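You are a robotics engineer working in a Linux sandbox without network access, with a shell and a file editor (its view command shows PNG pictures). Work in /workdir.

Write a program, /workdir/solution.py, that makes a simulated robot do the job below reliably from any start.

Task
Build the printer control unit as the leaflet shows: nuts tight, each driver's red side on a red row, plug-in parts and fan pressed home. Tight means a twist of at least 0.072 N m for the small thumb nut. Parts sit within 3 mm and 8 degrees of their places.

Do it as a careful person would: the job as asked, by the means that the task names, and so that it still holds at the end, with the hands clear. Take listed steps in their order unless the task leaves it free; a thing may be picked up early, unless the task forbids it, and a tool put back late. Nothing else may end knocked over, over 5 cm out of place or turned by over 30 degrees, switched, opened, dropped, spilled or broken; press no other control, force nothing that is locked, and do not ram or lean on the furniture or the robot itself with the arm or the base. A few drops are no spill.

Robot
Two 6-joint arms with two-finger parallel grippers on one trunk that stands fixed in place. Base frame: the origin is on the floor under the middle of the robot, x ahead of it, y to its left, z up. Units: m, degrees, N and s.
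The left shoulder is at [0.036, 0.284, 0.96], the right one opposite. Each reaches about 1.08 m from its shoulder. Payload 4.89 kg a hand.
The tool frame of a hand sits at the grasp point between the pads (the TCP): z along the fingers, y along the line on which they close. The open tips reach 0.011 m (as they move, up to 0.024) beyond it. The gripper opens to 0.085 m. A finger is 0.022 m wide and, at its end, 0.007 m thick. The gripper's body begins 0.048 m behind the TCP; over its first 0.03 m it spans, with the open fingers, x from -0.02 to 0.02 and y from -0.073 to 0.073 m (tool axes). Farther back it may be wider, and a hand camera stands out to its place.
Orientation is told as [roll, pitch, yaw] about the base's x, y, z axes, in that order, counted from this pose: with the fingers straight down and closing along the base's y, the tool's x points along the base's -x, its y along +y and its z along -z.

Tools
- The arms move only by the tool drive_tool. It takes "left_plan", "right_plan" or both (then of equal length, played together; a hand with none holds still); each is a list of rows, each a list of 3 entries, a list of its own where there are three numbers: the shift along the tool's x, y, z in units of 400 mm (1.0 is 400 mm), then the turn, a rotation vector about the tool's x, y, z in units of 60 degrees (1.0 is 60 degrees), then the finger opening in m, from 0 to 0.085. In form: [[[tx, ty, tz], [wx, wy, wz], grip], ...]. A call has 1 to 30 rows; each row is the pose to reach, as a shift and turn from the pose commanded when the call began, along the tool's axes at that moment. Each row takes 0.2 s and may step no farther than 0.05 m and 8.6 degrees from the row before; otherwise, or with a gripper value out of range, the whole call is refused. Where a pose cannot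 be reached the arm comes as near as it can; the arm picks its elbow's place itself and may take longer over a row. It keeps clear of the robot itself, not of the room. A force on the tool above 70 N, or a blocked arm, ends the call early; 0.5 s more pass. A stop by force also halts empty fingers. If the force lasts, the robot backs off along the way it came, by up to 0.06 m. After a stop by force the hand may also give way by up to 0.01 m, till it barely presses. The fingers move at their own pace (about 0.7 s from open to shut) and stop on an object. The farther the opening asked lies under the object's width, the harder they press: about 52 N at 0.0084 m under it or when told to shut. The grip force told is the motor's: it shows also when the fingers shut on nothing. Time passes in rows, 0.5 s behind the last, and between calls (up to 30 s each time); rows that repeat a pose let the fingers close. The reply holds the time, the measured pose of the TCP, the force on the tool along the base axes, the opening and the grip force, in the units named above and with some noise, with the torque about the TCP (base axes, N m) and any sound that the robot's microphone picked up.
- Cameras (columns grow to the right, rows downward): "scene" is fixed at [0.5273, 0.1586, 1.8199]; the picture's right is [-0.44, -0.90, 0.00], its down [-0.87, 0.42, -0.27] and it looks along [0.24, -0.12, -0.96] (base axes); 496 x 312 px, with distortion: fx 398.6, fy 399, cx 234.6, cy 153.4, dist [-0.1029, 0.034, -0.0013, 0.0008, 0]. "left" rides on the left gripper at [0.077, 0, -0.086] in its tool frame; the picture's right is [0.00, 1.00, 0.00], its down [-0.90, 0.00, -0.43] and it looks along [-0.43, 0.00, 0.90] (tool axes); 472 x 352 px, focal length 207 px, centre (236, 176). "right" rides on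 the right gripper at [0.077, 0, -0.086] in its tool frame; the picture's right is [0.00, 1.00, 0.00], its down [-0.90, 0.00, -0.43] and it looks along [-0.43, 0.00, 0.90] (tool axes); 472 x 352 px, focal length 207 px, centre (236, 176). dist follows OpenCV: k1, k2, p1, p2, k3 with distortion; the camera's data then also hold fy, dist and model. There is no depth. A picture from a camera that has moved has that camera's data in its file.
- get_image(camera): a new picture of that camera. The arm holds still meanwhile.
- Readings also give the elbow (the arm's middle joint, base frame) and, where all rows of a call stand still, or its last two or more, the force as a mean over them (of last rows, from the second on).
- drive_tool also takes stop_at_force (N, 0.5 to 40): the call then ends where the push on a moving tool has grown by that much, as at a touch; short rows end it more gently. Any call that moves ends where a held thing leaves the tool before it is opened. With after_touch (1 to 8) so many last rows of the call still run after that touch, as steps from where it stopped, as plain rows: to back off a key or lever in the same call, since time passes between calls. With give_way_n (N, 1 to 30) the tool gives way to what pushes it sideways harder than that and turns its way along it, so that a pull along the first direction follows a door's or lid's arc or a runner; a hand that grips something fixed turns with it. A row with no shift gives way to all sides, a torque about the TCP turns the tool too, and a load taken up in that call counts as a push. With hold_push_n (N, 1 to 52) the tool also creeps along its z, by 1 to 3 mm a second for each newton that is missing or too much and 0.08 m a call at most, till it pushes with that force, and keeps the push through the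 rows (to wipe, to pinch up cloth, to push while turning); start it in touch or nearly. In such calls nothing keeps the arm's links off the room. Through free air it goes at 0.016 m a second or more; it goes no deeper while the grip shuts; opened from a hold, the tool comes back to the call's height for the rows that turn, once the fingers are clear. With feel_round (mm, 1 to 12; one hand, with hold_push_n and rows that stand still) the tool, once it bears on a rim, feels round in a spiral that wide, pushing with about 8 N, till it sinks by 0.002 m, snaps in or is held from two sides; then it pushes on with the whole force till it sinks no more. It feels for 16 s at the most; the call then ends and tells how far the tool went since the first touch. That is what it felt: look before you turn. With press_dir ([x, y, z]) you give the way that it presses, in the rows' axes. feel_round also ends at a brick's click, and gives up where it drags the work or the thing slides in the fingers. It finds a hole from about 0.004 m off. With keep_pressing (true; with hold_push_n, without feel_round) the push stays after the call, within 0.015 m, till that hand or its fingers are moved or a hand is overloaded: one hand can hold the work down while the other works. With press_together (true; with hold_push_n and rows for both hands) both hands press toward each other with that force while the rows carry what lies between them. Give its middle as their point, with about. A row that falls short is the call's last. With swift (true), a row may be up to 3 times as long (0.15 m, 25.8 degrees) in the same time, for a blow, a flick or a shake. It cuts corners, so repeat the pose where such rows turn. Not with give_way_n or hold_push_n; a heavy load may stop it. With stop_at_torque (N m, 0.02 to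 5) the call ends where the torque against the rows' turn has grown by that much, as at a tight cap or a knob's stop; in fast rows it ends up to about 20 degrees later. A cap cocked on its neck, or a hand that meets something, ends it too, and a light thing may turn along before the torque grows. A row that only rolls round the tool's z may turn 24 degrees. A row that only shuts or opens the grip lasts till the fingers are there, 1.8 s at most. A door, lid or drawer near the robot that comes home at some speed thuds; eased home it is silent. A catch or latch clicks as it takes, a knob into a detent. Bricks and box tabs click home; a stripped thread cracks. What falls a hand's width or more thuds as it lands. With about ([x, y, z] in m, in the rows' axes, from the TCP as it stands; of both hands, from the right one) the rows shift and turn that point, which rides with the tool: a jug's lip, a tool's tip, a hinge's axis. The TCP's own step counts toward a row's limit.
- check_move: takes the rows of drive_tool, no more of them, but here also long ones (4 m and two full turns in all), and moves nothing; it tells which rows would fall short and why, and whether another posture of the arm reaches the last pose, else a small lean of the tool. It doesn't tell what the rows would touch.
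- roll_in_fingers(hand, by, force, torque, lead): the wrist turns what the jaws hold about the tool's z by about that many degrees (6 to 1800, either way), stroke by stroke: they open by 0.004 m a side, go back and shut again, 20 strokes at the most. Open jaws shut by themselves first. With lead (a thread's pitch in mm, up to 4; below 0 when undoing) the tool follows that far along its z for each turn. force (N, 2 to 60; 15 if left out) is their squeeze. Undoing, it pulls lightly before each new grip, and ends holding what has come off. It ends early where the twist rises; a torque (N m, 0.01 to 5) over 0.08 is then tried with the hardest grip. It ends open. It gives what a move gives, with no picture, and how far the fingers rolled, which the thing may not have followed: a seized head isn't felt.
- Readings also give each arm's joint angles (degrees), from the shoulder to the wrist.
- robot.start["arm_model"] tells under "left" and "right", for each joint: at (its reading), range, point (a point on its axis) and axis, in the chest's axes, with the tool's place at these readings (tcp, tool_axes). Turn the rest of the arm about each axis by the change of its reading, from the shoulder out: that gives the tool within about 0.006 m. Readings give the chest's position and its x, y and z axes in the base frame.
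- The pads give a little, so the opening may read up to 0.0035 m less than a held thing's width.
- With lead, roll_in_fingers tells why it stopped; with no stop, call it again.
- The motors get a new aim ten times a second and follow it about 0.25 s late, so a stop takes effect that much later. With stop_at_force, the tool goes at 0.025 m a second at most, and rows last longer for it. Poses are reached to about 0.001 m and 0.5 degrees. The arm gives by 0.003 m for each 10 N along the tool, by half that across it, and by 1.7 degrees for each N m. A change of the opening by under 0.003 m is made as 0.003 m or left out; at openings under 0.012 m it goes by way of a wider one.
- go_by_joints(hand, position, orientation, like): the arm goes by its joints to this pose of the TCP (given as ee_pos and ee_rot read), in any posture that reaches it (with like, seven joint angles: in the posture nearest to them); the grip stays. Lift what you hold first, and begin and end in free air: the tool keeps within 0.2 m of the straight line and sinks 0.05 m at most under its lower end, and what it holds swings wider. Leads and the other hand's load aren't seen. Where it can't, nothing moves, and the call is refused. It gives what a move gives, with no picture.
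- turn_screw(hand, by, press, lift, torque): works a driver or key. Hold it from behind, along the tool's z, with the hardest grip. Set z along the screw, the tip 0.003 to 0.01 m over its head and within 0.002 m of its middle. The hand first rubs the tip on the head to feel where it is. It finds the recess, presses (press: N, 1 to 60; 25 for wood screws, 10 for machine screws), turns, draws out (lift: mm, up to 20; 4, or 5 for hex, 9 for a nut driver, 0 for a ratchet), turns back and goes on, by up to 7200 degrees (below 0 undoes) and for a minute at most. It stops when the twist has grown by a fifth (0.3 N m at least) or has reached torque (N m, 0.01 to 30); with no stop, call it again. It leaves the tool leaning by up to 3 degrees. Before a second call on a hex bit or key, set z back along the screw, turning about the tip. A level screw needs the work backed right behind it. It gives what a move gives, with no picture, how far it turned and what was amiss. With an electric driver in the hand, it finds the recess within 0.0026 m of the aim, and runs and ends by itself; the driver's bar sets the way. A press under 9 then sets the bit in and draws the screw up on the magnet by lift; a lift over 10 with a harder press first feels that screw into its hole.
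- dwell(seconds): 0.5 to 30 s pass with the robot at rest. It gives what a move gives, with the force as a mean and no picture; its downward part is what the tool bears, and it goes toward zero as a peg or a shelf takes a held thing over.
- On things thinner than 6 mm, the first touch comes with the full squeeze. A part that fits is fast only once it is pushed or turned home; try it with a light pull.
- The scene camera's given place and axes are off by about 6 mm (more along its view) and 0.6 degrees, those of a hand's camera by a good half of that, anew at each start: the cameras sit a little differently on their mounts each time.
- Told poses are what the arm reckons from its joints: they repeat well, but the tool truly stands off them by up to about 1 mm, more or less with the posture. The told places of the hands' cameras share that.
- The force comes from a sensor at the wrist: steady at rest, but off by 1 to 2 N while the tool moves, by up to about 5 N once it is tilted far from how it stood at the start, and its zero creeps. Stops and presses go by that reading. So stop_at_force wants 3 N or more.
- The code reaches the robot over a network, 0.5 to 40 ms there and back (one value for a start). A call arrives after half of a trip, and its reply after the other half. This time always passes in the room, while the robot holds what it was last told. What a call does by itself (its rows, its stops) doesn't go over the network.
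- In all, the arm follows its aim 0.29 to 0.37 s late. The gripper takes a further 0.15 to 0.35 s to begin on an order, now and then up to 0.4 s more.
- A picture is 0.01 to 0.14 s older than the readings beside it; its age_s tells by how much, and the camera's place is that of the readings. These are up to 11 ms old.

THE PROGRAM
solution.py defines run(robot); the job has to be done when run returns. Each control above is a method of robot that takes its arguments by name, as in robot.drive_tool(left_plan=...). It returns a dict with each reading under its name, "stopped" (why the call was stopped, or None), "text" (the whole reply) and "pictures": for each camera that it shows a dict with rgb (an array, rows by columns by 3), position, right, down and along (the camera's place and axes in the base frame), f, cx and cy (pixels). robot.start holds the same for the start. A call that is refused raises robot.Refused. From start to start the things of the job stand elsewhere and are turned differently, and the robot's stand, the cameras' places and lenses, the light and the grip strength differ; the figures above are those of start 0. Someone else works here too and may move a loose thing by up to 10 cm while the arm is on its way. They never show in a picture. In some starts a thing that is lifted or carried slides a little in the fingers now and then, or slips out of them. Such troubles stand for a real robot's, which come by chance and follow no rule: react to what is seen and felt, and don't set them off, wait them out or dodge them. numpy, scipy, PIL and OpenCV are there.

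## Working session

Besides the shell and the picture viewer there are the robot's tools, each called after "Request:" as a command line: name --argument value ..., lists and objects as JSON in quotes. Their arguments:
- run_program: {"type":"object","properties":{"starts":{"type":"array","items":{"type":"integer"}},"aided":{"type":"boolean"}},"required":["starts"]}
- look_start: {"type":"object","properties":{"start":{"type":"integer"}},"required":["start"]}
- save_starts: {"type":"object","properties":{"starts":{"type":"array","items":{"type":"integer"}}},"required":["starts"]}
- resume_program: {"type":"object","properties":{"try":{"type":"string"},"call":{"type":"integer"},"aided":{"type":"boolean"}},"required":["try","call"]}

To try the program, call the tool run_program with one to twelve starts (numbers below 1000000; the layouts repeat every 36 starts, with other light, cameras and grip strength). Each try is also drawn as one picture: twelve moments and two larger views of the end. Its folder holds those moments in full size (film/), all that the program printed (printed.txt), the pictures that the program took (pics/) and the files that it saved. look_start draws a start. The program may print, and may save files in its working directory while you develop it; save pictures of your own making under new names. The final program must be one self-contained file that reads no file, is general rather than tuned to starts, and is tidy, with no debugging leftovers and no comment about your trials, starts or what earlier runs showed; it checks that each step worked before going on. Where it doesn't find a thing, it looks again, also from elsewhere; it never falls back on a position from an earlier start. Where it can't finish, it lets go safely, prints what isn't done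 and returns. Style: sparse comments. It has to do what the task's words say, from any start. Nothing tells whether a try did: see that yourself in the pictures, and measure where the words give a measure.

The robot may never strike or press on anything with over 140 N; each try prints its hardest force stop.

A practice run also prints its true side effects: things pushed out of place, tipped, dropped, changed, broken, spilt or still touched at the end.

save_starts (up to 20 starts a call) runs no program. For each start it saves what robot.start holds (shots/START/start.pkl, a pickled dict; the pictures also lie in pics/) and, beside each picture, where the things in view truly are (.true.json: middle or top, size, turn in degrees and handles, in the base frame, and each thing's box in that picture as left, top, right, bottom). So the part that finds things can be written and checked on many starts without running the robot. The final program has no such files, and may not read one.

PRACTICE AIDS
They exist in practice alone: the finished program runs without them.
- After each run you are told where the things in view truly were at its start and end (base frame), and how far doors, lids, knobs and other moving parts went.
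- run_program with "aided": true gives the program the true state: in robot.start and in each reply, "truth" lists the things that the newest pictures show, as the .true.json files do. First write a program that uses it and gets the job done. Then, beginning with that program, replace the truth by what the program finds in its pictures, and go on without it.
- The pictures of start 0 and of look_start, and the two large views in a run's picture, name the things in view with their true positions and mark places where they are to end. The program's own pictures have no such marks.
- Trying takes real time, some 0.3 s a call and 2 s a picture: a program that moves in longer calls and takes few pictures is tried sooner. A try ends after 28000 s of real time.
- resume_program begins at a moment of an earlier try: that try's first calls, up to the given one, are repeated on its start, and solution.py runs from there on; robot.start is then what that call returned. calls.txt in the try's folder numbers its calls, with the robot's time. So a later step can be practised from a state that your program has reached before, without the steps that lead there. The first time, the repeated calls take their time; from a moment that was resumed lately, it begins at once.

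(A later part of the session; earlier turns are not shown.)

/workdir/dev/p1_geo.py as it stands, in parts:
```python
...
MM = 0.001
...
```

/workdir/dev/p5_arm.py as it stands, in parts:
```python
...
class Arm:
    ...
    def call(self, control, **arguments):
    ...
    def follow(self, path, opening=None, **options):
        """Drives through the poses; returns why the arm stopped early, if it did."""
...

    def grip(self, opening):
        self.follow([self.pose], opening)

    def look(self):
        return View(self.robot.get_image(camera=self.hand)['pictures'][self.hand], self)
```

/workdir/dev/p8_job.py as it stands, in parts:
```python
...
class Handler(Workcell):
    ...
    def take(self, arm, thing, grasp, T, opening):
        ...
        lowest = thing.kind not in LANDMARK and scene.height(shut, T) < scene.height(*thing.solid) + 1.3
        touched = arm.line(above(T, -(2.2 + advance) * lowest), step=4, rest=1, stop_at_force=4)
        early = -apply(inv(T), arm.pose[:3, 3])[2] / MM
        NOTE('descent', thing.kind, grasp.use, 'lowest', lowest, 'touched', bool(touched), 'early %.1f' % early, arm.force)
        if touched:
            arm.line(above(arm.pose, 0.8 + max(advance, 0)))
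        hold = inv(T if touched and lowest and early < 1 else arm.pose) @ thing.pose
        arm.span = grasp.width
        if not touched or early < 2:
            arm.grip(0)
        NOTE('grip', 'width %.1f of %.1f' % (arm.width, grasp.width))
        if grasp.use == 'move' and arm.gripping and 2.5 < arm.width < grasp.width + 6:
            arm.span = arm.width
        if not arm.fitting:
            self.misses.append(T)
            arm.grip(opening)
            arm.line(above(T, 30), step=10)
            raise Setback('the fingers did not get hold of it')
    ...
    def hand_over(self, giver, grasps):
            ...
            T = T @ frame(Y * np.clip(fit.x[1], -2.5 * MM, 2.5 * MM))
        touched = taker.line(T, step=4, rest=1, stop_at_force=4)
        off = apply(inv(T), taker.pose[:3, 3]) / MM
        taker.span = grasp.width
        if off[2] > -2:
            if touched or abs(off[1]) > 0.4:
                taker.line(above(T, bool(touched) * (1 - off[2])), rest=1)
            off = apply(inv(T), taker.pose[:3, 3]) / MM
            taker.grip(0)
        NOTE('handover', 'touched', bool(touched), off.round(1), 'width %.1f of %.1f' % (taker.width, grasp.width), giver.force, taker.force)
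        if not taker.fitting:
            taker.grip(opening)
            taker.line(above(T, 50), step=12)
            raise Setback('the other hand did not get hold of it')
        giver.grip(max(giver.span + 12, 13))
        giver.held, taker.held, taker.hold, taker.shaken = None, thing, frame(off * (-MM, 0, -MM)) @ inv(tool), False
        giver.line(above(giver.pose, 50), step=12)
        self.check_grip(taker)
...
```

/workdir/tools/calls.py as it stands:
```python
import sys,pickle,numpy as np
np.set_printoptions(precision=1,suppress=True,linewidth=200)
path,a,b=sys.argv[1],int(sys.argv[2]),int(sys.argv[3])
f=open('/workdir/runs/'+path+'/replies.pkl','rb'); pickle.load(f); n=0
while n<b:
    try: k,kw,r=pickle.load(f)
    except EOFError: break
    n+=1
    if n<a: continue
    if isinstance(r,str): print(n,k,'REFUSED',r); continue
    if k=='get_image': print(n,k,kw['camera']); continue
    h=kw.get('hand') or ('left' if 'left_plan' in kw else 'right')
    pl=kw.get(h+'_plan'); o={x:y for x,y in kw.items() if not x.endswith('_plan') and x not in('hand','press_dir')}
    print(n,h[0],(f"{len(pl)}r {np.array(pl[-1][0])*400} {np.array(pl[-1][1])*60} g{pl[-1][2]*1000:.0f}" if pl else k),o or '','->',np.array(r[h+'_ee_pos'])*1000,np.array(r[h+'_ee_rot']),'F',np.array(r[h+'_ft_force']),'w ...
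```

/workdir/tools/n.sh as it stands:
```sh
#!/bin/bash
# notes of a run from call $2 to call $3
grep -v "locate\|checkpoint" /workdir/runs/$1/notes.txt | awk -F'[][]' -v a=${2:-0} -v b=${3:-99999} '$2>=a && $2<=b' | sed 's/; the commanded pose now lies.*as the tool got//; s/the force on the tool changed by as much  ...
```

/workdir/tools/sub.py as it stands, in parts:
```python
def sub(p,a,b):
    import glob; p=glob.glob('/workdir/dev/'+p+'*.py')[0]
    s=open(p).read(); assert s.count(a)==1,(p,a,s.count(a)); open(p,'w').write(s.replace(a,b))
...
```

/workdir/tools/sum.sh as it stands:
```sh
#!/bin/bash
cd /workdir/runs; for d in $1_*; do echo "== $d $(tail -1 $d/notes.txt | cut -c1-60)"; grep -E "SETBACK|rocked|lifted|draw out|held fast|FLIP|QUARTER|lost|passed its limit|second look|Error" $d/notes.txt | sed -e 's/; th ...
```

```bash
cd /workdir && cat dev/p3_models.py && python3 tools/calls.py 027_start38 570 592
```

```text
# ---------------------------------------------------------------- the things of the job (mm)

BOTH = (-1, 1)
STUDS = [(79 * i, 19 * j) for i in BOTH for j in BOTH]
DECK, BLOCK_TOP, STUD_TOP, STANDOFF_TOP, PCB_TOP, SOCKET_TOP = 36, 44, 56, 12, 1.6, 9.7
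SOCKETS = {
    'driver': [(x, 14.5) for x in (-39, -13, 13, 39)], 'red fuse': [(-50, -15)], 'blue fuse': [(-27, -15)],
    'plug': [(27, -17), (51, -17)], 'relay': [(0, -17)]}


def mark(colour, x, y, sx, sy, z, trust=1.0, sides=4):
    return box(colour, x, y, sx, sy, z - 0.1, z + 0.02, trust=trust, sides=sides)


def supply_solids():
    yield box('case', 0, 0, 215, 115, 0, 31, trust=0.15)
    yield box('deck', 0, 0, 207.5, 109, 31, DECK, trust=0.3)
    yield mark('gold', -60, -45, 40.4, 12.4, DECK)
    for j in BOTH:
        yield box('orange', 0, 44 * j, 40.2, 12, DECK, BLOCK_TOP)
        yield mark('hole', 0, 44 * j, 30.3, 3.2, BLOCK_TOP, 0.3)
    for x, y in STUDS:
        yield rod('steel', x, y, 3.6, DECK, STUD_TOP)


def board_solids():
    top = SOCKET_TOP
    yield box('pcb', 0, 0, 180, 56, 0, PCB_TOP, trust=0.5)
    yield mark('yellow', 0, -26.85, 140.8, 2.5, PCB_TOP)
    for x, y in STUDS:
        yield mark('gold', x, y, 11.5, 11.5, PCB_TOP, sides=28)
    for x, y in SOCKETS['driver']:
        yield box('red', x - 6.35, y, 4.7, 22.5, PCB_TOP, top)
        yield box('black', x + 2.35, y, 12.6, 22.5, PCB_TOP, top - 0.05, trust=0.5)
    for colour in ('red', 'blue'):
        x, y = SOCKETS[colour + ' fuse'][0]
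        yield box(colour, x, y, 9.3, 20.9, PCB_TOP, top)
        yield mark('hole', x, y, 1.55, 14.6, top)
    x, y = SOCKETS['relay'][0]
    yield box('yellow', x, y, 17.5, 15, PCB_TOP, top)
    for i in BOTH:
        yield mark('hole', x + 4 * i, y, 1.5, 6.6, top)
    for x, y in SOCKETS['plug']:
        yield box('green', x, y, 11.3, 15.5, PCB_TOP, top)
        yield mark('hole', x, y, 6.5, 11.1, top)


def driver_solids():
    yield box('blue', 0, 0, 9.4, 14.2, 4.6, 16)
    yield box('pale', 0, 0, 10.2, 20.3, 2.5, 4.5, trust=0.3)
    for i, colour in zip(BOTH, ('red', 'black')):
        yield box(colour, 6.35 * i, 0, 2.55, 20.5, 0, 4.6)
        yield box('pins', 6.35 * i, 0, 0.64, 18.4, -6, 0, trust=0)


def fuse_solids(colour):
    yield box(colour, 0, 0, 3.9, 18.3, 0, 10.2, 0.2)
    yield box(colour, 0, 0, 5.2, 19.2, 10.2, 12.5, 0.2)
    for j in BOTH:
        yield box('steel', 0, 4.65 * j, 0.7, 5.3, -6.3, 0, trust=0.5)


def relay_solids():
    yield box('yellow', 0, 0, 16.2, 14.8, 2, 20.2, 0.3)
    yield box('black', 0, 0, 16.1, 14.6, 0, 2)
    for i in BOTH:
        yield box('steel', 4 * i, 0, 0.8, 6, -7, 0, trust=0.2)


def plug_solids():
    yield box('green', 0, 0, 12.1, 15.9, 0, 13.9, 0.2)
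    yield box('green', 0, 0, 5.8, 10.8, -7.1, 0)
    for j in BOTH:
        yield box('dull', 0, 3.8 * j, 12.2, 3.9, 2.9, 7.8, trust=0.6)
        yield mark('pale', 0, 3.75 * j, 5.7, 5.7, 13.9, 0.5, 28)


def fan_solids():
    yield box('orange', 0, 0, 44, 93.8, 35.9, 40.1)
    yield box('black', 0, 0, 40, 40, 40.1, 50, trust=0.5)
    for j in BOTH:
        yield box('orange', 0, 44.15 * j, 44, 5.5, 0, 35.9)
        yield box('orange', 0, 44 * j, 30, 2.7, -6.9, 0)


def caddy_solids():
    yield box('case', 0, 0, 186, 88, 0, 5, trust=0)
    for x in (-66, -22, 22, 66):
        yield box('case', x, 26, 21.5, 26.5, 5, 12, trust=0)
        yield from (mark('hole', x + 6.35 * i, 26, 2.6, 19.5, 12) for i in BOTH)
    for x, sx, sy in ((-80, 13, 26), (-40, 13, 26), (0, 20.5, 20), (40, 15.5, 21), (80, 15.5, 21)):
        yield box('case', x, -26, sx, sy, 5, 12, trust=0)
    yield from (mark('hole', x, -26, 2.6, 15.5, 12) for x in (-80, -40))
    yield from (mark('hole', x, -26, 2.6, 7.5, 12) for x in (-4, 4))
    yield from (mark('hole', x, -26, 8, 12, 12) for x in (40, 80))


SHAPES = {kind: Shape(solids) for kind, solids in {
    'supply': supply_solids(), 'board': board_solids(), 'caddy': caddy_solids(), 'fan': fan_solids(),
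    'driver': driver_solids(), 'relay': relay_solids(), 'plug': plug_solids(),
    'rest': [box('table', 0, 0, 122, 50, -12, 0, trust=0)], 'red fuse': fuse_solids('red'), 'blue fuse': fuse_solids('blue'),
    'standoff': [rod('white', 0, 0, 12.9, 0, 12)] + [mark('hole', 0, 0, 4.8, 4.8, z, sides=28) for z in (0.08, 12)],
    'large nut': [rod('brass', 0, 0, 23, 4, 12), rod('brass', 0, 0, 14, 0, 4), mark('hole', 0, 0, 6, 6, 12, sides=28)],
    'nut': [rod('brass', 0, 0, 15.5, 4.3, 12), rod('brass', 0, 0, 10, 0, 4.3)]
    + [mark('hole', 0, 0, 4.6, 4.6, z, sides=28) for z in (0.08, 12)]}.items()}

SUSPECTS = {  # the loose things that a patch of colour may belong to
    'orange': ('fan',), 'blue': ('driver', 'blue fuse'), 'green': ('plug',), 'red': ('red fuse', 'driver'),
    'warm': ('relay', 'nut', 'large nut', 'driver'), 'bright': ('standoff',)}
RESTS = {  # the directions in a thing that can point up when it lies still, the likeliest first
    'supply': [Z], 'board': [Z], 'fan': [X, Y, Z, -Z], 'relay': [Y, X, -Z, Z], 'plug': [X, Y, -Z, Z],
    'driver': [unit(side - Z / 4) for side in (X, -X, Y, -Y)] + [unit(side + Z / 6) for side in (X, -X)] + [Z, -Z],
    'red fuse': [unit(X + Z / 20), Z], 'blue fuse': [unit(X + Z / 20), Z],
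    'standoff': [Z, X], 'nut': [Z, -Z, X], 'large nut': [Z]}
ROUND, FUSES, FIXTURES = ('standoff', 'nut', 'large nut'), ('red fuse', 'blue fuse'), ('supply', 'caddy', 'rest', 'other')
STANDING = ROUND + ('board', 'fan')

CAMERA = frame([0.077, 0, -0.0863], axes(unit(np.array([-0.903, 0, -0.43])), unit(np.array([-0.43, 0, 0.903]))))


def fingertip(opening):
    """How far the fingertips lie beyond the TCP, in mm."""
    return np.sqrt(57.15 ** 2 - (opening / 2 - 6) ** 2) - 32.85


@functools.lru_cache(maxsize=200)
def gripper(opening):
    """The hand in its tool frame: rubber, plate and backing of each finger, the links, the body, the camera."""
    g, tip, solids = opening / 2, fingertip(opening) - 0.4, []
    reach = np.linspace(g + 30, 63 + g / 4, 3)
    for j in BOTH:
        solids += [box('black', 0, j * (g + 0.65), 22, 1.3, tip - 37.5, tip),
                   box('steel', 0, j * (g + 3.9), 22, 5.2, tip - 37.5, tip),
                   box('black', 0, j * (g + 9.65), 15, 6.3, tip - 37.5, tip - 6.8, trust=0.4),
                   box('black', 0, j * (g + 9), 28, 20, tip - 48, tip - 37.5, trust=0)]
        inner = np.linspace(g - 1, min(g, 14) + 5, 3)
        solids += [box('black', 0, j * (a + b) / 2, 39, b - a, tip - 62 - 19 * k, tip - 42 - 19 * k, trust=0)
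                   for k, (a, b) in enumerate(zip(inner, reach))]
    return Shape(solids + [box('black', 0, 0, 44, 72, -80, -48, trust=0), box('black', 0, 0, 44, 130, -100, -75, trust=0),
                           rod('black', 0, 0, 84, -290, -80, trust=0), box('black', 66, 0, 56, 32, -125, -91, trust=0)])


570 l 1r [-0.   0.  -1.9] [ 0.  0. -0.] g37  -> [929.7 238.  755.7] [-0.2  0.  13.7] F [ 0.4  1.  -0.2] w36.7 t 1659.1  
571 l 1r [0. 0. 0.] [-0.  0.  0.] g0  -> [930.2 237.3 759.2] [-0.3 -0.1 13.7] F [-0.3  0.1  5.9] w0.0 t 1660.5  
572 l 1r [ 0. -0.  0.] [ 0. -0.  0.] g37  -> [929.9 237.4 758.7] [-0.2  0.  13.8] F [0.7 0.9 0.7] w36.7 t 1662.4  
573 l 3r [  0.1   0.7 -26. ] [-0.2  0.   0.2] g37  -> [929.7 239.  781.6] [-0.2  0.  13.8] F [ 0.3  0.7 -0.3] w36.7 t 1663.6  
574 l 3r [  0.   0. -30.] [ 0.  0. -0.] g37  -> [929.4 239.1 811. ] [-0.2  0.  13.8] F [ 0.4  0.5 -1. ] w36.7 t 1664.8  
575 l 6r [  0.   -1.  -13.7] [-0.2  0.   0.2] g37  -> [930.  237.5 824.8] [ 0.6  0.  13.3] F [-0.4  1.1 -0.2] w36.7 t 1667.5  
576 get_image left
577 l 14r [11.8 40.5 39.8] [  0.9 -15.6  43. ] g85  -> [908.7 274.9 785.7] [  4.9 -14.3 -30.5] F [ 0.1  1.  -0.5] w85.3 t 1672.1  
578 get_image left
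579 l 23r [ -0.9  -1.  -24.7] [-0.1  0.5 90.2] g85  -> [903.  274.5 809.6] [  14.     5.2 -119.4] F [-0.3  1.5 -0.3] w85.3 t 1700.0  
580 get_image left
581 l 23r [ 0.3 -0.7 23.9] [ -0.   -0.1 -90.1] g85  -> [908.9 274.1 786. ] [  5.5 -14.2 -30.9] F [0.3 1.  0.3] w85.3 t 1706.8  
582 get_image left
583 l 15r [-14.4   8.7  17.4] [  0.2  15.5 -40.1] g33  -> [929.3 273.3 774.2] [ 0.1  0.2 10.2] F [0.5 0.4 0.8] w32.7 t 1711.9  
584 l 1r [-0. -0.  0.] [ 0. -0. -0.] g33  -> [929.3 273.3 774.3] [ 0.1  0.2 10.2] F [0.7 0.1 0.9] w32.7 t 1712.7  
585 l 7r [-0.5  0.3 21.8] [ 0.1 -0.2  0.1] g33 {'stop_at_force': 4} -> [929.6 273.6 754.1] [-0.2 -0.1 10.2] F [-0.2  0.9  0.6] w32.7 t 1715.1 stopped in row 7 (left ha 
586 l 1r [ 0.   0.  -1.7] [ 0. -0. -0.] g33  -> [929.8 273.7 754.9] [-0.2 -0.1 10.1] F [0.7 0.9 0.4] w32.7 t 1715.9  
587 l 1r [ 0.  0. -0.] [0. 0. 0.] g0  -> [930.  273.2 754.5] [-0.1 -0.1 10.1] F [-1.3  0.4  3.4] w0.0 t 1717.2 stopped in row 1 (left ha 
588 l 1r [-0.  0.  0.] [ 0. -0.  0.] g33  -> [930.  273.8 755.3] [-0.2 -0.1 10.1] F [-0.2  0.5  0.3] w32.7 t 1718.6  
589 l 4r [  0.3  -0.2 -30.3] [-0.2  0.1  0. ] g33  -> [929.5 273.9 785.6] [-0.2 -0.1 10.2] F [ 0.3  0.9 -0.2] w32.7 t 1720.0  
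590 l 4r [  0.   0. -30.] [ 0. -0. -0.] g33  -> [929.7 273.8 815.6] [-0.2 -0.1 10.2] F [0.6 0.5 0.6] w32.7 t 1721.4  
591 l 7r [ 7.2 -0.  25.8] [-0.2  0.1 10.2] g85  -> [922.3 272.6 790. ] [-0.2  0.   0.1] F [0.6 0.7 0.7] w84.8 t 1724.9  
592 get_image left
```

```bash
cd /workdir && cat tools/build.sh && cat dev/g5.py && grep -n "^58[5-8]" runs/027_start38/calls.txt | cut -c1-600; cp solution.py /tmp/solution_debug_027.py
cat > solution.py <<'EOF'
import numpy as np
def run(robot):
    w = robot.start['left_grip_width']
    rows = [[[0,0,0],[0,0,0], float(max(g,0))] for g in np.arange(w-0.0032, -0.003, -0.0032)]
    rows += [rows[-1]]*2
    r = robot.drive_tool(left_plan=rows)
    print(r['text'])
EOF
```

```text
#!/bin/bash
cd /workdir; cat dev/p[1-9]_*.py > solution.py; for f in "$@"; do cat dev/$f.py >> solution.py; done; python3 -m py_compile solution.py && wc -l solution.py
LIMIT[0]=16; _run,_fill,_init,_pos=run,Builder.fill,Builder.__init__,Builder.position_supply
def _i(s,r): _init(s,r); WORLD.append(s)
def _f(s,slot):
    i=s.slots.index(slot); NOTE('=== slot',i,slot.kind); _fill(s,slot); checkpoint(s,str(i))
def _p(s): _pos(s); checkpoint(s,'placed')
Builder.__init__,Builder.fill,Builder.position_supply=_i,_f,_p
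def run(robot):
    try: _run(Counting(robot))
    except End: print('ended by limit')
    finally: save(); print(sum('SETBACK' in n for n in NOTES),'setbacks; done',sum(s.done for s in WORLD[0].slots))
585:585 1715.1 s drive_tool
586:586 1715.9 s drive_tool
587:587 1717.2 s drive_tool
588:588 1718.6 s drive_tool
```

Request:
resume_program --try "027_start38" --call 586

```text
start 38: the program ran to its end; ended at 1719 s after 1 calls; force stops 0; side effects: cu fuse red is still touched; picture: runs/028_start38/film.png
truly, at the start (base frame, m): power supply middle [0.867, 0.002, 0.758], turned -90.0 degrees; printer mainboard middle [0.807, -0.275, 0.747], turned -77.0 degrees; nylon standoff middle [0.947, 0.13, 0.736], turned 87.0 degrees; nylon standoff middle [0.689, 0.316, 0.736], turned 1.0 degrees; nylon standoff middle [0.762, 0.126, 0.736], turned 41.0 degrees; nylon standoff middle [0.672, 0.252, 0.736], turned -17.0 degrees; small thumb nut middle [0.817, -0.144, 0.736], turned 144.0 degrees; small thumb nut middle [0.667, -0.266, 0.736], turned -122.0 degrees; small thumb nut middle [0.731, 0.174, 0.736], turned -80.0 degrees; small thumb nut middle [0.673, -0.192, 0.736], turned 112.0 degrees; stepper driver middle [0.743, 0.385, 0.737], turned -102.0 degrees; stepper driver middle [0.712, 0.011, 0.737], turned -94.0 degrees; stepper driver middle [0.841, 0.391, 0.737], turned -158.0 degrees; stepper driver middle [0.72, 0.225, 0.737], turned -89.0 degrees; red fuse middle [0.923, 0.23, 0.732], turned 88.0 degrees; blue fuse middle [0.668, 0.195, 0.732], turned 95.0 degrees
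truly, at the end (base frame, m): power supply middle [0.745, -0.009, 0.758], turned -90.0 degrees; printer mainboard middle [0.746, -0.009, 0.783], turned -90.0 degrees; nylon standoff middle [0.764, -0.088, 0.772], turned 51.0 degrees; nylon standoff middle [0.765, 0.07, 0.772], turned -41.0 degrees; nylon standoff middle [0.727, 0.07, 0.772], turned 104.0 degrees; nylon standoff middle [0.727, -0.088, 0.772], turned -66.0 degrees; small thumb nut middle [0.764, 0.07, 0.785], turned 141.0 degrees; small thumb nut middle [0.765, -0.088, 0.785], turned -78.0 degrees; small thumb nut middle [0.726, 0.07, 0.785], turned -44.0 degrees; small thumb nut middle [0.727, -0.088, 0.785], turned 169.0 degrees; stepper driver middle [0.761, 0.03, 0.793], turned -90.0 degrees; stepper driver middle [0.76, 0.004, 0.793], turned -90.0 degrees; stepper driver middle [0.76, -0.022, 0.793], turned -90.0 degrees; stepper driver middle [0.76, -0.048, 0.793], turned -90.0 degrees; red fuse middle [0.922, 0.275, 0.733], turned 93.0 degrees; blue fuse middle [0.668, 0.195, 0.732], turned 95.0 degrees
time_s: 1719.3
left_ee_pos: [0.9294, 0.2735, 0.7568]
left_ee_rot: [-0.3, -0.1, 10.1]
left_ft_force: [-1.1, 0.1, 4.5]
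left_mean force: [-0.3, 0.58, 2.55]
left_wrist_torque: [-0.11, 0.01, 0.01]
left_grip_width: 0.0127
left_grasp_force: 36.0
left_joint angles: [0.8, 68.8, 0.0, 38.3, 107.3, 89.8, 10.9]
left_elbow: [0.4561, 0.408, 1.114]
right_ee_pos: [0.5998, -0.4398, 0.9282]
right_ee_rot: [0.4, 0.2, -0.2]
right_ft_force: [-0.5, -0.1, -0.8]
right_mean force: [-0.42, -0.22, -0.75]
right_wrist_torque: [-0.02, -0.05, 0.02]
right_grip_width: 0.0
right_grasp_force: 46.1
right_joint angles: [-16.6, 12.2, 0.0, 109.3, 121.2, 89.7, -16.4]
right_elbow: [0.1481, -0.4388, 1.3749]
left joints allow a turn about the tool's z of: [180.0, -160.0]
chest position: [-0.0, 0.0, 0.9599]
chest axes: [[1.0, 0.0, 0.0001], [0.0, 1.0, 0.0001], [-0.0001, -0.0001, 1.0]]
```

```bash
cd /workdir && cat > solution.py <<'EOF'
def run(robot):
    r = robot.drive_tool(left_plan=[[[0,0,0],[0,0,0],0.0]])
    print(r['stopped'], r['left_grip_width'], r['left_ee_pos'], r['time_s'])
EOF
```

```text
(no output)
```

Request:
resume_program --try "027_start38" --call 586

```text
start 38: the program ran to its end; ended at 1717 s after 1 calls; force stops 1, the hardest at 169 N; side effects: none; picture: runs/029_start38/film.png
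truly, at the start (base frame, m): power supply middle [0.867, 0.002, 0.758], turned -90.0 degrees; printer mainboard middle [0.807, -0.275, 0.747], turned -77.0 degrees; nylon standoff middle [0.947, 0.13, 0.736], turned 87.0 degrees; nylon standoff middle [0.689, 0.316, 0.736], turned 1.0 degrees; nylon standoff middle [0.762, 0.126, 0.736], turned 41.0 degrees; nylon standoff middle [0.672, 0.252, 0.736], turned -17.0 degrees; small thumb nut middle [0.817, -0.144, 0.736], turned 144.0 degrees; small thumb nut middle [0.667, -0.266, 0.736], turned -122.0 degrees; small thumb nut middle [0.731, 0.174, 0.736], turned -80.0 degrees; small thumb nut middle [0.673, -0.192, 0.736], turned 112.0 degrees; stepper driver middle [0.743, 0.385, 0.737], turned -102.0 degrees; stepper driver middle [0.712, 0.011, 0.737], turned -94.0 degrees; stepper driver middle [0.841, 0.391, 0.737], turned -158.0 degrees; stepper driver middle [0.72, 0.225, 0.737], turned -89.0 degrees; red fuse middle [0.923, 0.23, 0.732], turned 88.0 degrees; blue fuse middle [0.668, 0.195, 0.732], turned 95.0 degrees
truly, at the end (base frame, m): power supply middle [0.745, -0.009, 0.758], turned -90.0 degrees; printer mainboard middle [0.746, -0.009, 0.783], turned -90.0 degrees; nylon standoff middle [0.764, -0.088, 0.772], turned 51.0 degrees; nylon standoff middle [0.727, -0.088, 0.772], turned -66.0 degrees; small thumb nut middle [0.764, 0.07, 0.785], turned 141.0 degrees; small thumb nut middle [0.765, -0.088, 0.785], turned -78.0 degrees; small thumb nut middle [0.726, 0.07, 0.785], turned -44.0 degrees; small thumb nut middle [0.727, -0.088, 0.785], turned 169.0 degrees; stepper driver middle [0.761, 0.03, 0.793], turned -90.0 degrees; stepper driver middle [0.76, 0.004, 0.793], turned -90.0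 degrees; stepper driver middle [0.76, -0.022, 0.793], turned -90.0 degrees; stepper driver middle [0.76, -0.048, 0.793], turned -90.0 degrees; red fuse middle [0.917, 0.31, 0.732], turned 105.0 degrees; blue fuse middle [0.668, 0.195, 0.732], turned 95.0 degrees; yellow relay middle [0.738, 0.339, 0.737], turned 27.0 degrees; green terminal plug middle [0.728, 0.27, 0.736], turned 79.0 degrees
stopped in row 1 (left hand): the force on the tool passed its limit at 169 N (the readings are from after the stop); the commanded pose is now the measured one 0.0 [0.9299, 0.2732, 0.7546] 1717.2
```

```bash
cd /workdir && cat tools/sub.py && python3 - <<'EOF'
exec(open('tools/sub.py').read())
sub('p5','''    def grip(self, opening):
        self.follow([self.pose], opening)
''','''    def grip(self, opening):
        self.follow([self.pose], opening)

    def shut(self):
        """Closes the fingers in small steps; at full speed they would jolt the arm where they ride up a thin edge."""
        rows = [[[0, 0, 0], [0, 0, 0], opening * MM] for opening in np.arange(self.opening - 3.2, 0, -3.2)]
        self.call('drive_tool', **{self.hand + '_plan': rows})
        self.grip(0)
''')
sub('p8','''        if not touched or early < 2:
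            arm.grip(0)''','''        if not touched or early < 2:
            arm.shut()''')
sub('p8','''            taker.grip(0)
''','''            taker.shut()
''')
EOF
tools/build.sh debug g5; tools/sum.sh 027
```

```text
def sub(p,a,b):
    import glob; p=glob.glob('/workdir/dev/'+p+'*.py')[0]
    s=open(p).read(); assert s.count(a)==1,(p,a,s.count(a)); open(p,'w').write(s.replace(a,b))
def between(p,a,b,new):
    """replaces from the start of a up to the start of b"""
    import glob; p=glob.glob('/workdir/dev/'+p+'*.py')[0]
    s=open(p).read(); assert s.count(a)==1,(p,a,s.count(a)); i=s.index(a); j=s.index(b,i+1) if b else len(s); open(p,'w').write(s[:i]+new+s[j:])
2448 solution.py
== 027_start38 [970] memory MB 385 cpu 153
[293] SETBACK driver 'the right arm did not arrive: stopped in row 5 (right hand): the held thing left the tool') travel 
[294] lost driver
[360]   second look [0.16, 0.38, 0.19, 0.42] confirmed
[378] SETBACK driver 'it does not go in') insert 
[553] SETBACK red fuse 'the fingers did not get hold of it') take 
[563] SETBACK red fuse 'the fingers did not get hold of it') take 
[573] SETBACK red fuse 'the fingers did not get hold of it') take 
[587]    | drive_tool stopped in row 1 (left hand): the force on the tool passed its limit at 169 N (the readings are from after t
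[589] SETBACK red fuse 'the fingers did not get hold of it') take 
[596] draw out red fuse True [-0.2323 -0.6477  0.2128] [-0. 80. -0.] [ 0.2079  0.     -0.9781]
[818] SETBACK relay Moved('the board is not where it was') sight 
[863] SETBACK relay Moved('the board is not where it was') sight 
== 027_start39 [942] memory MB 339 cpu 74
[236]    | roll_in_fingers the force on the tool passed its limit at 70 N (the readings are from after the stop) 
[236] rolled 486.0 the force on the tool passed its limit at 70 N (the readings are from after the stop) [0.6 0.1 0. ] z 817.7
[297]   second look [0.19, 0.36, 0.16, 0.38] confirmed
[298] SETBACK driver 'it has slid too far into the fingers to be passed on') hand_over 
[430]   second look [0.18, 0.32, 0.22, 0.22] not confirmed
[680] lifted False [ 0.32 -0.05  0.34] [ 0.6  0.2 -0.4] 16.099999999999998
[828] SETBACK fan 'the right arm did not arrive: stopped in row 9 (right hand): the held thing left the tool') travel 
[829] lost fan
[852] SETBACK fan 'the left arm did not arrive: stopped in row 18 (left hand): the held thing left the tool') travel 
[853] lost fan
== 027_start41 [900] memory MB 323 cpu 207
[384] SETBACK driver 'the right arm did not arrive: stopped in row 7 (right hand): the held thing left the tool') travel 
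[385] lost driver
[523] SETBACK driver 'the fingers did not get hold of it') take 
[547] SETBACK driver 'the left arm did not arrive: stopped in row 7 (left hand): the held thing left the tool') travel 
[548] lost driver
[587] SETBACK red fuse 'the fingers did not get hold of it') take 
[791] SETBACK relay 'the left arm did not arrive: stopped in row 16 (left hand): the held thing left the tool') travel 
[792] lost relay
== 027_start79 [758] memory MB 326 cpu 54
[99] SETBACK standoff 'it does not go in') insert 
```

```bash
cd /workdir && cat dev/p6_scene.py
```

```text
# ---------------------------------------------------------------- what lies where

DEBUG = __import__('collections').deque(maxlen=3)
NOTE = print
LANDMARK = {'supply': 'warm', 'board': 'blue'}
MOUNT_SPREADS = np.repeat((3 * MM, 0.35 * DEG), 3)
ANY_TURN = Rotation.from_quat(np.random.default_rng(0).normal(size=(700, 4))).as_matrix()


class Thing:
    def __init__(self, kind, pose, shape=None):
        self.kind, self.pose, self.shape = kind, pose, shape or SHAPES[kind]
        self.placed, self.failures, self.views, self.quality = False, 0, [], 1

    @property
    def centre(self):
        return apply(self.pose, self.shape.centre)

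    @property
    def solid(self):
        return self.shape, self.pose

    def distance(self, points):
        return self.shape.distance(apply(inv(self.pose), points))

    def perched(self, scene):
        """Whether it is a small part that has fallen on the unit."""
        return self.shape.radius < 0.03 and self.centre[2] > scene.table + 0.033


@functools.lru_cache
def resting_turns(kind, rest=0):
    up, step = RESTS[kind][rest], 3 if SHAPES[kind].radius > 0.08 else 10
    lying = Rotation.align_vectors([Z], [up])[0].as_matrix()
    yaws = [0] if kind in ROUND and abs(up[2]) == 1 else range(0, 360, step)
    return np.array([rot(Z * yaw * DEG) @ lying for yaw in yaws])


def guesses(kind, turns, view, sign, blob, floor, aloft=False):
    """Poses of a thing, one for each turn, that put its patch of that sign on the blob.

    The thing rests on the floor given; if it is aloft, the patch itself is at that height.
    """
    shape = SHAPES[kind]
    poses = np.tile(np.eye(4), (len(turns), 1, 1))
    poses[:, :3, :3] = turns
    poses[:, :3, 3] = view.on_plane(blob.mean(0), floor) - turns @ shape.centre
    poses[:, 2, 3] = floor - (turns[:, 2] @ shape.corners.T).min(1)
    for _ in range(2):
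        counts = skin_counts(shape, poses, view) * (SIGN_OF[shape.skin[2]] == SIGNS.index(sign))
        middle = counts @ shape.skin[0] / np.maximum(counts.sum(1, keepdims=True), 1e-6)
        middle = np.einsum('nij,nj->ni', turns, middle) + poses[:, :3, 3]
        poses[:, :3, 3] += view.on_plane(np.tile(blob.mean(0), (len(turns), 1)), floor if aloft else middle[:, 2]) - middle
    return poses


def best_of(shape, poses, views, count):
    """The poses that agree best, leaving out near copies of a better one."""
    chosen = []
    for T in poses[np.argsort(-agreement(shape, poses, views)[0])[:25 * count]]:
        if len(chosen) < count and all(gap(T, other)[0] > 15 or gap(T, other)[1] > 60 for other in chosen):
            chosen.append(T)
    return chosen


def nearest_views(views, point, count):
    seeing = [view for view in views if view.shows(point, 8 * MM)]
    return sorted(seeing, key=lambda view: np.linalg.norm(view.pose[:3, 3] - point))[:count]


class Scene:
    """The table, the line where the leaflets stand, and the things in front of them."""

    def __init__(self):
        self.things, self.recent, self.table, self.front, self.back, self.sides = [], [], None, None, None, None

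    def all(self, *kinds):
        return [thing for thing in self.things if thing.kind in kinds]

    def one(self, kind):
        return next(iter(self.all(kind)), None)

    def loose(self, kind):
        return [thing for thing in self.all(kind) if not thing.placed]

    def others(self, thing):
        return [other.solid for other in self.things if other is not thing]

    def room(self, shape, T, skip=()):
        """The least distance in mm from a shape to the things and the leaflets; 30 at most."""
        corners, into = apply(T, shape.corners), inv(T)
        least = min(30 * MM, self.back - corners[:, 0].max())
        for thing in self.things:
            if thing not in skip and shape.distance(apply(into, thing.centre)) < thing.shape.radius + max(least, 0):
                dots = apply(into @ thing.pose, thing.shape.dots)
                dots = dots[(np.abs(dots - shape.centre) < shape.extent + max(least, 0)).all(1)]
                least = min(least, thing.distance(corners).min(), shape.distance(dots).min(initial=1))
        return least / MM

    def height(self, shape, T):
        """How many mm a shape stays above the table."""
        return (apply(T, shape.corners)[:, 2].min() - self.table) / MM

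    def find_large(self, kind, sign, views, floors):
        shape, turns, found = SHAPES[kind], resting_turns(kind), []
        for view in views:
            for blob in sorted(view.blobs(sign), key=len)[-8:]:
                where = view.on_plane(blob.mean(0), np.mean(floors))
                if len(blob) > 30 and where[0] < (self.back or 1.2) and abs(where[1]) < 0.7:
                    poses = np.concatenate([guesses(kind, turns, view, sign, blob, floor) for floor in floors])
                    found += best_of(shape, poses, [view], len(floors))
        if not found:
            return None
        lift, lean = (1, 0) if len(floors) == 1 else (6, 5 * (kind == 'board'))
        results = [climb(shape, T, nearest_views(views, apply(T, shape.centre), 5), (4, 4, lift, lean, lean, 2), 5 + lean)
                   for T in best_of(shape, np.array(found), views, 5)]
        T, _, share = max(results, key=lambda result: result[1])
        return T if share > 0.25 else None

    def shift(self, thing, T):
        """Gives a thing a new pose; what is built on the supply goes along."""
        change = T @ inv(thing.pose)
        for other in self.things:
            if other is thing or thing.placed and other.placed:
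                other.pose = change @ other.pose

    def locate(self, thing, view, held=()):
        """Measures the supply or the board in a picture; tells whether it was found."""
        def fitted(T):
            return refine(thing.shape, T, [view], (3, 3, 1, lean, lean, 1.5), self.others(thing) + list(held), reaches=(6, 4, 2.5, 2))

        lean = 0.15 if thing.placed else 1
        fit = near = fitted(thing.pose)
        if near.quality < 0.55:
            starts = [thing.pose @ frame(axis * step * MM) for axis in (X, Y) for step in (-14, -7, 7, 14)]
            T = self.find_large(thing.kind, LANDMARK[thing.kind], [view], [thing.pose[2, 3]])
            starts += [T] * int(T is not None and not (thing.placed and gap(T, thing.pose)[1] > 60))
            fit = max([near] + [fitted(T) for T in starts], key=lambda fit: fit.support * (1.2 if fit is near else 1))
        DEBUG.append(('locate', thing.kind, fit.quality, fit.support, gap(fit.pose, thing.pose)))
        if fit.quality > 0.36 and fit.support > 60 or fit is near and fit.quality > 0.5 and fit.support > 25:
            self.shift(thing, fit.pose)
            thing.views = [view]
            return True
        return False

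    def plan_view(self, views, image, height, scale):
        """The mean of image(view) over the views, laid flat at a height; also the x and y of rows and columns."""
        xs, ys = np.arange(0.55, 1.25, scale), np.arange(-0.6, 0.7, scale)
        points = np.stack([*np.meshgrid(xs, ys, indexing='ij'), np.full((len(xs), len(ys)), height)], -1)
        total, weight = np.zeros((2, len(xs), len(ys)), np.float32)
        for view in views:
            uv = view.project(points)
            free = cv2.erode(view.free * (view.painted(self.others(None)) < 0), np.ones((7, 7), np.uint8))
            say = view.sample(free, uv) / np.linalg.norm(points - view.pose[:3, 3], axis=-1) ** 4
            total, weight = total + say * view.sample(image(view), uv), weight + say
        return (total / np.maximum(weight, 1e-6)).astype(np.float32), xs, ys

    def find_bounds(self, views):
        """The white feet of the leaflets make one long bright step across the table, and its front edge another."""
        def steps(view):
            return np.clip(-cv2.Sobel(np.log(view.image[..., 0] + 20), -1, 0, 1, ksize=5) / -40, -1, 1)

        plan, xs, _ = self.plan_view(views, steps, self.table, 2 * MM)
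        depths = apply(self.one('supply').pose, SHAPES['supply'].corners)[:, 0]
        self.back = xs[(plan.mean(1) * (xs > depths.max() - 0.01)).argmax()]
        self.front = xs[(np.abs(np.median(plan, 1)) * (xs < min(depths.min() + 0.02, self.back - 0.2))).argmax()]

    def find_caddy(self, views):
        """The caddy is as grey as the table, but its slots and the sides of its blocks are dark."""
        def grooves(view):
            light = np.log(cv2.GaussianBlur(view.image[..., 0], (0, 0), 0.7) + 20)
            grey = 1 - cv2.dilate(view.signs[:5].max(0), np.ones((9, 9), np.uint8)) / np.float32(255)
            return np.minimum(cv2.morphologyEx(light, cv2.MORPH_BLACKHAT, np.ones((9, 9), np.uint8)), 0.6) * grey

        shape, scale, half = SHAPES['caddy'], 2.5 * MM, 42
        plan, xs, ys = self.plan_view(views, grooves, self.table + 10 * MM, scale)
        plan[xs > self.back - 0.01] = 0
        grid = np.stack([*np.mgrid[-half:half + 1, -half:half + 1] * scale, np.full((2 * half + 1,) * 2, 10 * MM)], -1)
        blocks = (shape.distance(grid) < 0).astype(np.float32)
        plate = (shape.distance(grid - Z * 8 * MM) < 0).astype(np.float32)
        pattern, found = blocks - plate * blocks.sum() / plate.sum(), []
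        for yaw in range(0, 360, 3):
            turned = cv2.warpAffine(pattern, cv2.getRotationMatrix2D((half, half), yaw, 1), pattern.shape)
            _, score, _, (column, row) = cv2.minMaxLoc(cv2.filter2D(plan, -1, turned, borderType=cv2.BORDER_CONSTANT))
            found.append((score, frame([xs[row], ys[column], self.table], rot(Z * yaw * DEG))))
        fits = [refine(shape, T, nearest_views(views, T[:3, 3], 3), (4, 4, 0.5, 0.1, 0.1, 3), self.others(None), reaches=(5, 4, 3, 2))
                for _, T in sorted(found, key=lambda entry: -entry[0])[:6]]
        best = max(fits, key=lambda fit: fit.support)
        if best.quality > 0.25:
            self.things.append(Thing('caddy', best.pose))

    def floors(self, view, blob):
        """The heights of the surfaces that a small thing seen at a blob may lie on."""
        floors = [self.table]
        for kind, levels in (('caddy', (5, 12)), ('supply', (DECK,)), ('board', (PCB_TOP, SOCKET_TOP))):
            for thing, level in itertools.product(self.all(kind), levels):
                floor = thing.pose[2, 3] + level * MM
                if (np.abs(apply(inv(thing.pose), view.on_plane(blob.mean(0), floor + 6 * MM))[:2]) < thing.shape.half[0, :2] + 0.02).all():
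                    floors.append(floor)
        return [floor for floor in floors if floor == max(floors) or not self.hidden(view.pose, view.on_plane(blob.mean(0), floor + 10 * MM))]

    def triangulate(self, view, sign, blob):
        """The height at which the latest pictures from elsewhere show a blob's colour on its line of sight, and those pictures."""
        heights = self.table + np.arange(0, 0.09, 0.002)
        points = view.on_plane(np.tile(blob.mean(0), (len(heights), 1)), heights)
        others = [other for other in self.recent if unit(other.pose[:3, 3] - points[25]) @ unit(view.pose[:3, 3] - points[25]) < 0.97]
        votes = np.array([other.sample(cv2.blur((other.signs[SIGNS.index(sign)] > 127).astype(np.float32), (11, 11)),
                                       other.project(points)[None])[0] for other in others]).reshape(-1, len(heights))
        best = votes.sum(0).argmax()
        return heights[best], [other for other, vote in zip(others, votes) if vote[best] > 0.3]

    def on_caddy(self, thing):
        return not thing.perched(self) and thing.shape.radius < 0.03 and any(
            caddy.distance(thing.centre * (1, 1, 0) + Z * self.table) < 4 * MM for caddy in self.all('caddy'))

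    def lodged(self, thing):
        """Whether a plug-in part stands upright in the caddy, where it may sit tight."""
        return thing.kind not in STANDING and thing.pose[2, 2] > 0.8 and self.on_caddy(thing)

    def on_unit(self, view, blob):
        """Whether a blob is seen against the supply, the board or what is built on them."""
        return any(self.accounts(thing, view, blob, 3) > 0.5 for thing in self.all(*LANDMARK))

    def hidden(self, camera, point):
        """Whether something stands between a camera and what lies at a point."""
        to = apply(inv(camera), point)
        solids = [(thing.shape, inv(camera) @ thing.pose) for thing in self.things if np.linalg.norm(thing.centre - point) > 8 * MM]
        return first_hit(solids, unit(to)[None])[0][0] < np.linalg.norm(to) - 10 * MM

    def exposure(self, camera, thing):
        """The share of a thing that no other thing hides from a camera."""
        to = apply(inv(camera) @ thing.pose, thing.shape.dots[::len(thing.shape.dots) // 40])
        depths = first_hit([(shape, inv(camera) @ T) for shape, T in self.others(thing)], unit(to))[0]
        return np.mean(depths > np.linalg.norm(to, axis=1) - 10 * MM)

    def witnesses(self, views, point, count=3):
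        return nearest_views([view for view in views if not self.hidden(view.pose, point)], point, count)

    def weigh(self, kind, T, views, leaning):
        """A thing fitted to the views by colour and then by outline, with a merit for how well it fits and rests."""
        shape, give = SHAPES[kind], np.array((2, 2, 3, 12, 12, 6) if leaning else (2, 2, 0.3, 1, 1, 6))
        T = climb(shape, T, views, give * 0.8, 5 if leaning else 3, 48 if leaning else 24)[0]
        near = [thing.solid for thing in self.things if thing.distance(apply(T, shape.centre)) < 0.04]
        fit = refine(shape, T, views, give, near, reaches=(2.5, 2))
        (score,), (area,) = agreement(shape, fit.pose[None], views)
        thing = Thing(kind, fit.pose)
        thing.views, thing.share, thing.quality = views, score / max(area, 1), fit.quality
        afloat = abs(min(self.room(shape, fit.pose), self.height(shape, fit.pose))) * (fit.pose[2, 2] < 0.95 or kind in ROUND)
        usual = abs(fit.pose[2, :3] @ RESTS[kind][0]) > 0.9 and fit.pose[2, 2] > -0.5
        thing.merit = (score + 3 * fit.support - 1.2 * fit.length) / len(views) + 25 * usual - 20 * max(afloat - 1, 0)
        return thing

    def identify(self, sign, view, blob, views, tries=3, kinds=None):
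        """The thing that best explains a blob, or an unknown obstacle, or None."""
        found, floors = [], self.floors(view, blob)
        uneven = floors != [self.table]
        height, partners = self.triangulate(view, sign, blob) if kinds and uneven else (None, [])
        for floor, kind in itertools.product([height] if partners else floors, kinds or SUSPECTS[sign]):
            point = view.on_plane(blob.mean(0), floor + 8 * MM)
            seeing = [view] + (partners[::-1] or [other for other in self.witnesses(views, point) if other is not view])[:2]
            choices = [resting_turns(kind, rest) for rest, up in enumerate(RESTS[kind]) if up[2] < 1 or kind not in FUSES or uneven]
            for rest, choice in enumerate(choices + [ANY_TURN] * (uneven and tries > 3)):
                poses = guesses(kind, choice, view, sign, blob, floor, bool(partners))
                for T in best_of(SHAPES[kind], poses, seeing, tries - 1 if rest in (0, len(choices)) else 1):
                    search = ((12, 12, 0, 0, 0, 15), 6, 48) if kind == 'fan' else ((1.5, 1.5, 0, 0, 0, 5), 2, 20)
                    T, score, _ = climb(SHAPES[kind], T, seeing, *search)
                    found.append((score / len(seeing) * (1 if rest else 1.3), kind, T, seeing))
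        found.sort(key=lambda entry: -entry[0])
        found = [self.weigh(kind, T, seeing, leaning) for score, kind, T, seeing in found[:tries] if score > 0
                 for leaning in {False, uneven}]
        thing = max(found, key=lambda thing: thing.merit, default=None)
        DEBUG.append((sign, len(blob), found, thing and self.accounts(thing, view, blob, 1.2)))
        if thing and thing.merit > 35 and thing.share > 0.18 and thing.quality > 0.3 and self.accounts(thing, view, blob, 1.2) > 0.75:
            return thing
        spread = view.on_plane(blob, self.table + 10 * MM)
        (x, y), sides, yaw = cv2.minAreaRect((spread[:, :2] / MM).astype(np.float32))
        if sign != 'bright' and min(sides) > 14 and not uneven and not kinds:
            shape = Shape([box('table', 0, 0, *sides, 0, 28, trust=0)])
            return Thing('other', frame([x * MM, y * MM, self.table], rot(Z * yaw * DEG)), shape)
        return None

    @staticmethod
    def accounts(thing, view, blob, slack):
        """The share of a blob's pixels that look at a thing, or past it by less than slack mm."""
        eye, radius = view.pose[:3, 3], thing.shape.radius + slack * MM
        rays = view.rays(blob[::1 + len(blob) // 40].astype(float)) @ view.pose[:3, :3].T
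        nearest = rays @ (thing.centre - eye)
        if np.linalg.norm(eye + rays * nearest[:, None] - thing.centre, axis=1).min() > radius:
            return 0
        depths = nearest[:, None] + np.arange(-radius, radius, 1.5 * slack * MM)
        return (thing.distance(eye + rays[:, None] * depths[..., None]).min(1) < slack * MM).mean()

    def take_in(self, views, wanted=None):
        """Adds what these views show that is not known yet; on the unit itself, only things of the wanted kind."""
        blobs = [(sign, view, blob) for view in views for sign in SUSPECTS for blob in view.blobs(sign)]
        blobs = [(sign, view, blob, view.on_plane(blob.mean(0), self.table + 6 * MM)) for sign, view, blob in blobs]
        blobs.sort(key=lambda b: (list(SUSPECTS).index(b[0]), not b[1].shows(b[3], 12 * MM), -len(b[2])))
        for sign, view, blob, where in blobs:
            on_unit = self.on_unit(view, blob)
            where = view.on_plane(blob.mean(0), self.table + 0.05) if on_unit else where
            distance = np.linalg.norm(view.pose[:3, 3] - where)
            area = len(blob) * (distance / view.f / MM) ** 2
            inside = self.front - 0.02 < where[0] < self.back - 4 * MM and abs(where[1]) < 0.66
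            if not inside or distance > (0.42 if len(views) > 1 else 0.3) or area < 30 or not view.shows(where, 12 * MM * (len(views) == 1)):
                continue
            known = [thing for thing in self.things if thing.kind not in ('caddy', 'rest', *LANDMARK) and not (on_unit and thing.placed)]
            if any(self.accounts(thing, view, blob, 3) > 0.5 for thing in known):
                continue
            if on_unit:
                thing = wanted in SUSPECTS[sign] and self.identify(sign, view, blob, [], 6, [wanted])
            else:
                thing = self.on_table(view, sign, blob, views) and self.identify(sign, view, blob, views)
            if thing:
                self.things.append(thing)

    def review(self, view, target=None, wanted=None):
        """Forgets the loose things that have gone, measures the target anew, and adds what has turned up."""
        if target and target.kind in LANDMARK:
            if not self.locate(target, view):
                raise Moved(f'the {target.kind} is not where it was')
            target = None
        if target and self.on_caddy(target):
            caddy = self.one('caddy')
            fit = refine(caddy.shape, caddy.pose, [view], (4, 4, 0.2, 0.1, 0.1, 3), self.others(caddy), reaches=(6, 4, 3, 2))
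            caddy.pose = fit.pose if fit.quality > 0.3 else caddy.pose
        if target and target.perched(self):
            wanted = target.kind
        if wanted:
            base = next(thing for thing in self.all('board') + self.all('supply') if thing.placed)
            if view.shows(base.centre) and np.linalg.norm(base.centre - view.pose[:3, 3]) < 0.25:
                self.locate(base, view)
            view.discount([thing.solid for thing in self.things if thing.placed or thing.kind == 'board'])
            self.recent = self.recent[-3:] + [view]
        for thing in [thing for thing in self.things if thing.kind not in FIXTURES + ('board',) and not thing.placed]:
            near = np.linalg.norm(thing.centre - view.pose[:3, 3]) < 0.25
            if thing is target or near and view.shows(thing.centre, 10 * MM) and not self.hidden(view.pose, thing.centre):
                blobs = [(sign, blob) for sign in SUSPECTS if thing.kind in SUSPECTS[sign] for blob in view.blobs(sign)
                         if self.accounts(thing, view, blob, 4) > 0.4]
                if not blobs or thing is target:
                    self.things.remove(thing)
                if blobs and thing is target:
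                    sign, blob = max(blobs, key=lambda entry: len(entry[1]) * (thing.kind != 'driver' or entry[0] == 'blue'))
                    unmoved = agreement(thing.shape, thing.pose[None], [view])[0][0] > 0
                    better = self.identify(sign, view, blob, thing.views * int(unmoved), 6, wanted and [wanted])
                    if better and better.kind != 'other':
                        vars(thing).update(vars(better), failures=thing.failures)
                    else:
                        thing.failures += 1
                    if thing.failures < 5:
                        self.things.append(thing)
        self.things = [thing for thing in self.things if thing.kind != 'other' or not view.shows(thing.centre, thing.shape.radius)
                       or np.linalg.norm(thing.centre - view.pose[:3, 3]) > 0.25 or self.hidden(view.pose, thing.centre + Z * 0.02)]
        self.take_in([view], wanted)

    def on_table(self, view, sign, blob, views):
        """Whether other views show the blob's colour at the same place, unlike things on the floor."""
        points = view.on_plane(np.tile(blob[len(blob) // 2], (12, 1)), self.table + np.linspace(0, 0.06, 12))
        others = [other for other in self.witnesses(views, points[1], count=4) if other is not view]
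        votes = [other.sample(cv2.dilate(other.signs[SIGNS.index(sign)], np.ones((7, 7), np.uint8)), other.project(points)[None])[0]
                 for other in others]
        return not others or np.mean(votes, 0).max() > 75


def turned_round(view, T):
    """Whether a driver, seen along its rows, shows its red side where the pose T has the black one."""
    end = np.sign(apply(inv(T), view.pose[:3, 3])[1]) * 10.25
    red, black = (view.sample(view.signs[SIGNS.index('red')], view.project(apply(T, points * MM))[None]).mean() / 255
                  for side in BOTH for points in [np.array([(side * x, end, z) for x in (5.7, 6.35, 7) for z in (1, 2, 3, 4)])])
    return black > max(red, 0.35)


def find_mount(view):
    """How a camera sits on its hand, from where it sees the fingers."""
    def fit(start, reaches):
        result = Fit([(view, view.gripper, lambda x: inv(nudged(start, x)), [])], MOUNT_SPREADS, reaches)
        return result.support, nudged(start, result.x)

    starts = [shifted(CAMERA, CAMERA[:3, :3] @ offset * MM) for offset in itertools.product((-6, -3, 0, 3, 6), (-4, 0, 4), (-4, 0, 4))]
    return fit(max((fit(start, (4, 3)) for start in starts), key=lambda result: result[0])[1], (3, 2))[1]


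def calibrate(views, things):
    """Refines the cameras' mounts together with the poses of large, level things that several views show."""
    arms = list(dict.fromkeys(view.arm for view in views))

    def mount(arm, x):
        return nudged(arm.mount, x[6 * arms.index(arm):])

    def pose(thing, x):
        k = 6 * len(arms) + 4 * things.index(thing)
        return nudged(thing.pose, np.concatenate([x[k:k + 3], Z * x[k + 3]]))

    terms = [(view, view.gripper, lambda x, arm=arm: inv(mount(arm, x)), [])
             for arm in arms for view in [view for view in views if view.arm is arm][:3]]
    terms += [(view, thing.shape, lambda x, v=view, t=thing: inv(v.tool @ mount(v.arm, x)) @ pose(t, x),
               [other.solid for other in things if other is not thing])
              for thing in things for view in views if np.linalg.norm(view.pose[:3, 3] - thing.centre) < 0.36]
    x = Fit(terms, np.concatenate([MOUNT_SPREADS] * len(arms) + [[3 * MM] * 3 + [DEG]] * len(things)), (4, 3, 2, 2)).x
    for thing in things:
        thing.pose = pose(thing, x)
    for arm in arms:
        arm.mount = mount(arm, x)
```

```bash
cd /workdir && tools/n.sh 027_start38 790 900 170; cat tools/replay.py
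```

```text
[790] probe plug 0.2
[791]    press 25 [-5.6  3.6 24.9] 0 826.4
[792]    press 50 [-9.9  3.8 50.2] 0 826.2
[793] pressed -0.0 [0.  0.9 4.7]
[794] === slot 17 relay
[800] descent relay pass lowest True touched True early -0.7 [0.1 0.2 0.8]
[802] grip width 15.9 of 16.2
[805] hold relay 118 q 0.49 0.49 moved [-0.1 -0.  -0. ] [-0.  -0.2 -0. ] w 15.9
[808] taker q 0.77 support 41 [ 1.1 -0.1  1. ] [0.1 0.  0.1] short 0.0
[811] handover touched False [ 0.5  0.6 -0.3] width 15.1 of 14.8 [-2.4  1.4 -1.7] [-0.8 -2.8 -2.7]
[816] hold relay 120 q 0.6 0.6 moved [0.3 0.  0.4] [-0. -1.  0.] w 15.1
[818] SETBACK relay Moved('the board is not where it was') sight 
[852] === slot 17 relay
[857] descent relay set lowest False touched False early -0.7 [-0.8 -0.5 -1.1]
[858] grip width 14.9 of 14.8
[861] hold relay 135 q 0.4 0.4 moved [0.8 0.  0.2] [-0.   0.6 -0. ] w 14.9
[863] SETBACK relay Moved('the board is not where it was') sight 
[897] === slot 17 relay
exec(open('/workdir/tools/lib.py').read())
exec(compile(open('/workdir/dev/debug.py').read(),'/workdir/dev/debug.py','exec'),globals())
def replay(path,main,limit=None):
    """runs main(w) on the logged replies; returns the builder as it stood at the end"""
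    CALLS[0]=LOOKS[0]=0
    w=Builder(Counting(Replay('/workdir/runs/'+path,limit))); WORLD[:]=[w]
    try: main(w)
    except End as e: print('replay ended',e.args)
    except Exception: traceback.print_exc()
    return w
def looks(path): return list(stream('/workdir/runs/'+path+'/looks.pkl'))
def view_of(p):
    """the view of a logged look, with .things as believed just before it"""
    a=Arm(None,p['hand'],dict(p['state'])); a.mount=p['mount']; v=View(p,a); v.meta=p; v.number=p['call']
    v.things=[]
    for kind,pose,solids,placed in p['things']:
        t=Thing(kind,pose,solids and Shape(solids)); t.placed=placed; v.things.append(t)
    if p['held']: a.held,a.hold=Thing(p['held'],v.tool@p['hold']),p['hold']
    return v
def whole(v,s=1):
    a=overlay(v,[t.solid for t in v.things if t.shape.edges.size]+([v.arm.held.solid] if v.arm.held else []),c=(236,176),half=(236,176),s=s,gain=1.1,found=False)
    cv2.putText(a,f"{v.meta['call']} {v.arm.hand}",(5,20),0,0.6,(0,255,255),2); return a
def label(a,t): cv2.putText(a,str(t),(5,20),0,0.6,(0,255,255),2); return a
def world(path,name):
    """a builder restored from a checkpoint, without a robot"""
    g={}; exec(open(f'/workdir/runs/{path}/cp_{name}.py').read(),g)
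    w=Builder(Counting(Replay('/workdir/runs/'+path))); restore(w,g['STATE']); return w
```

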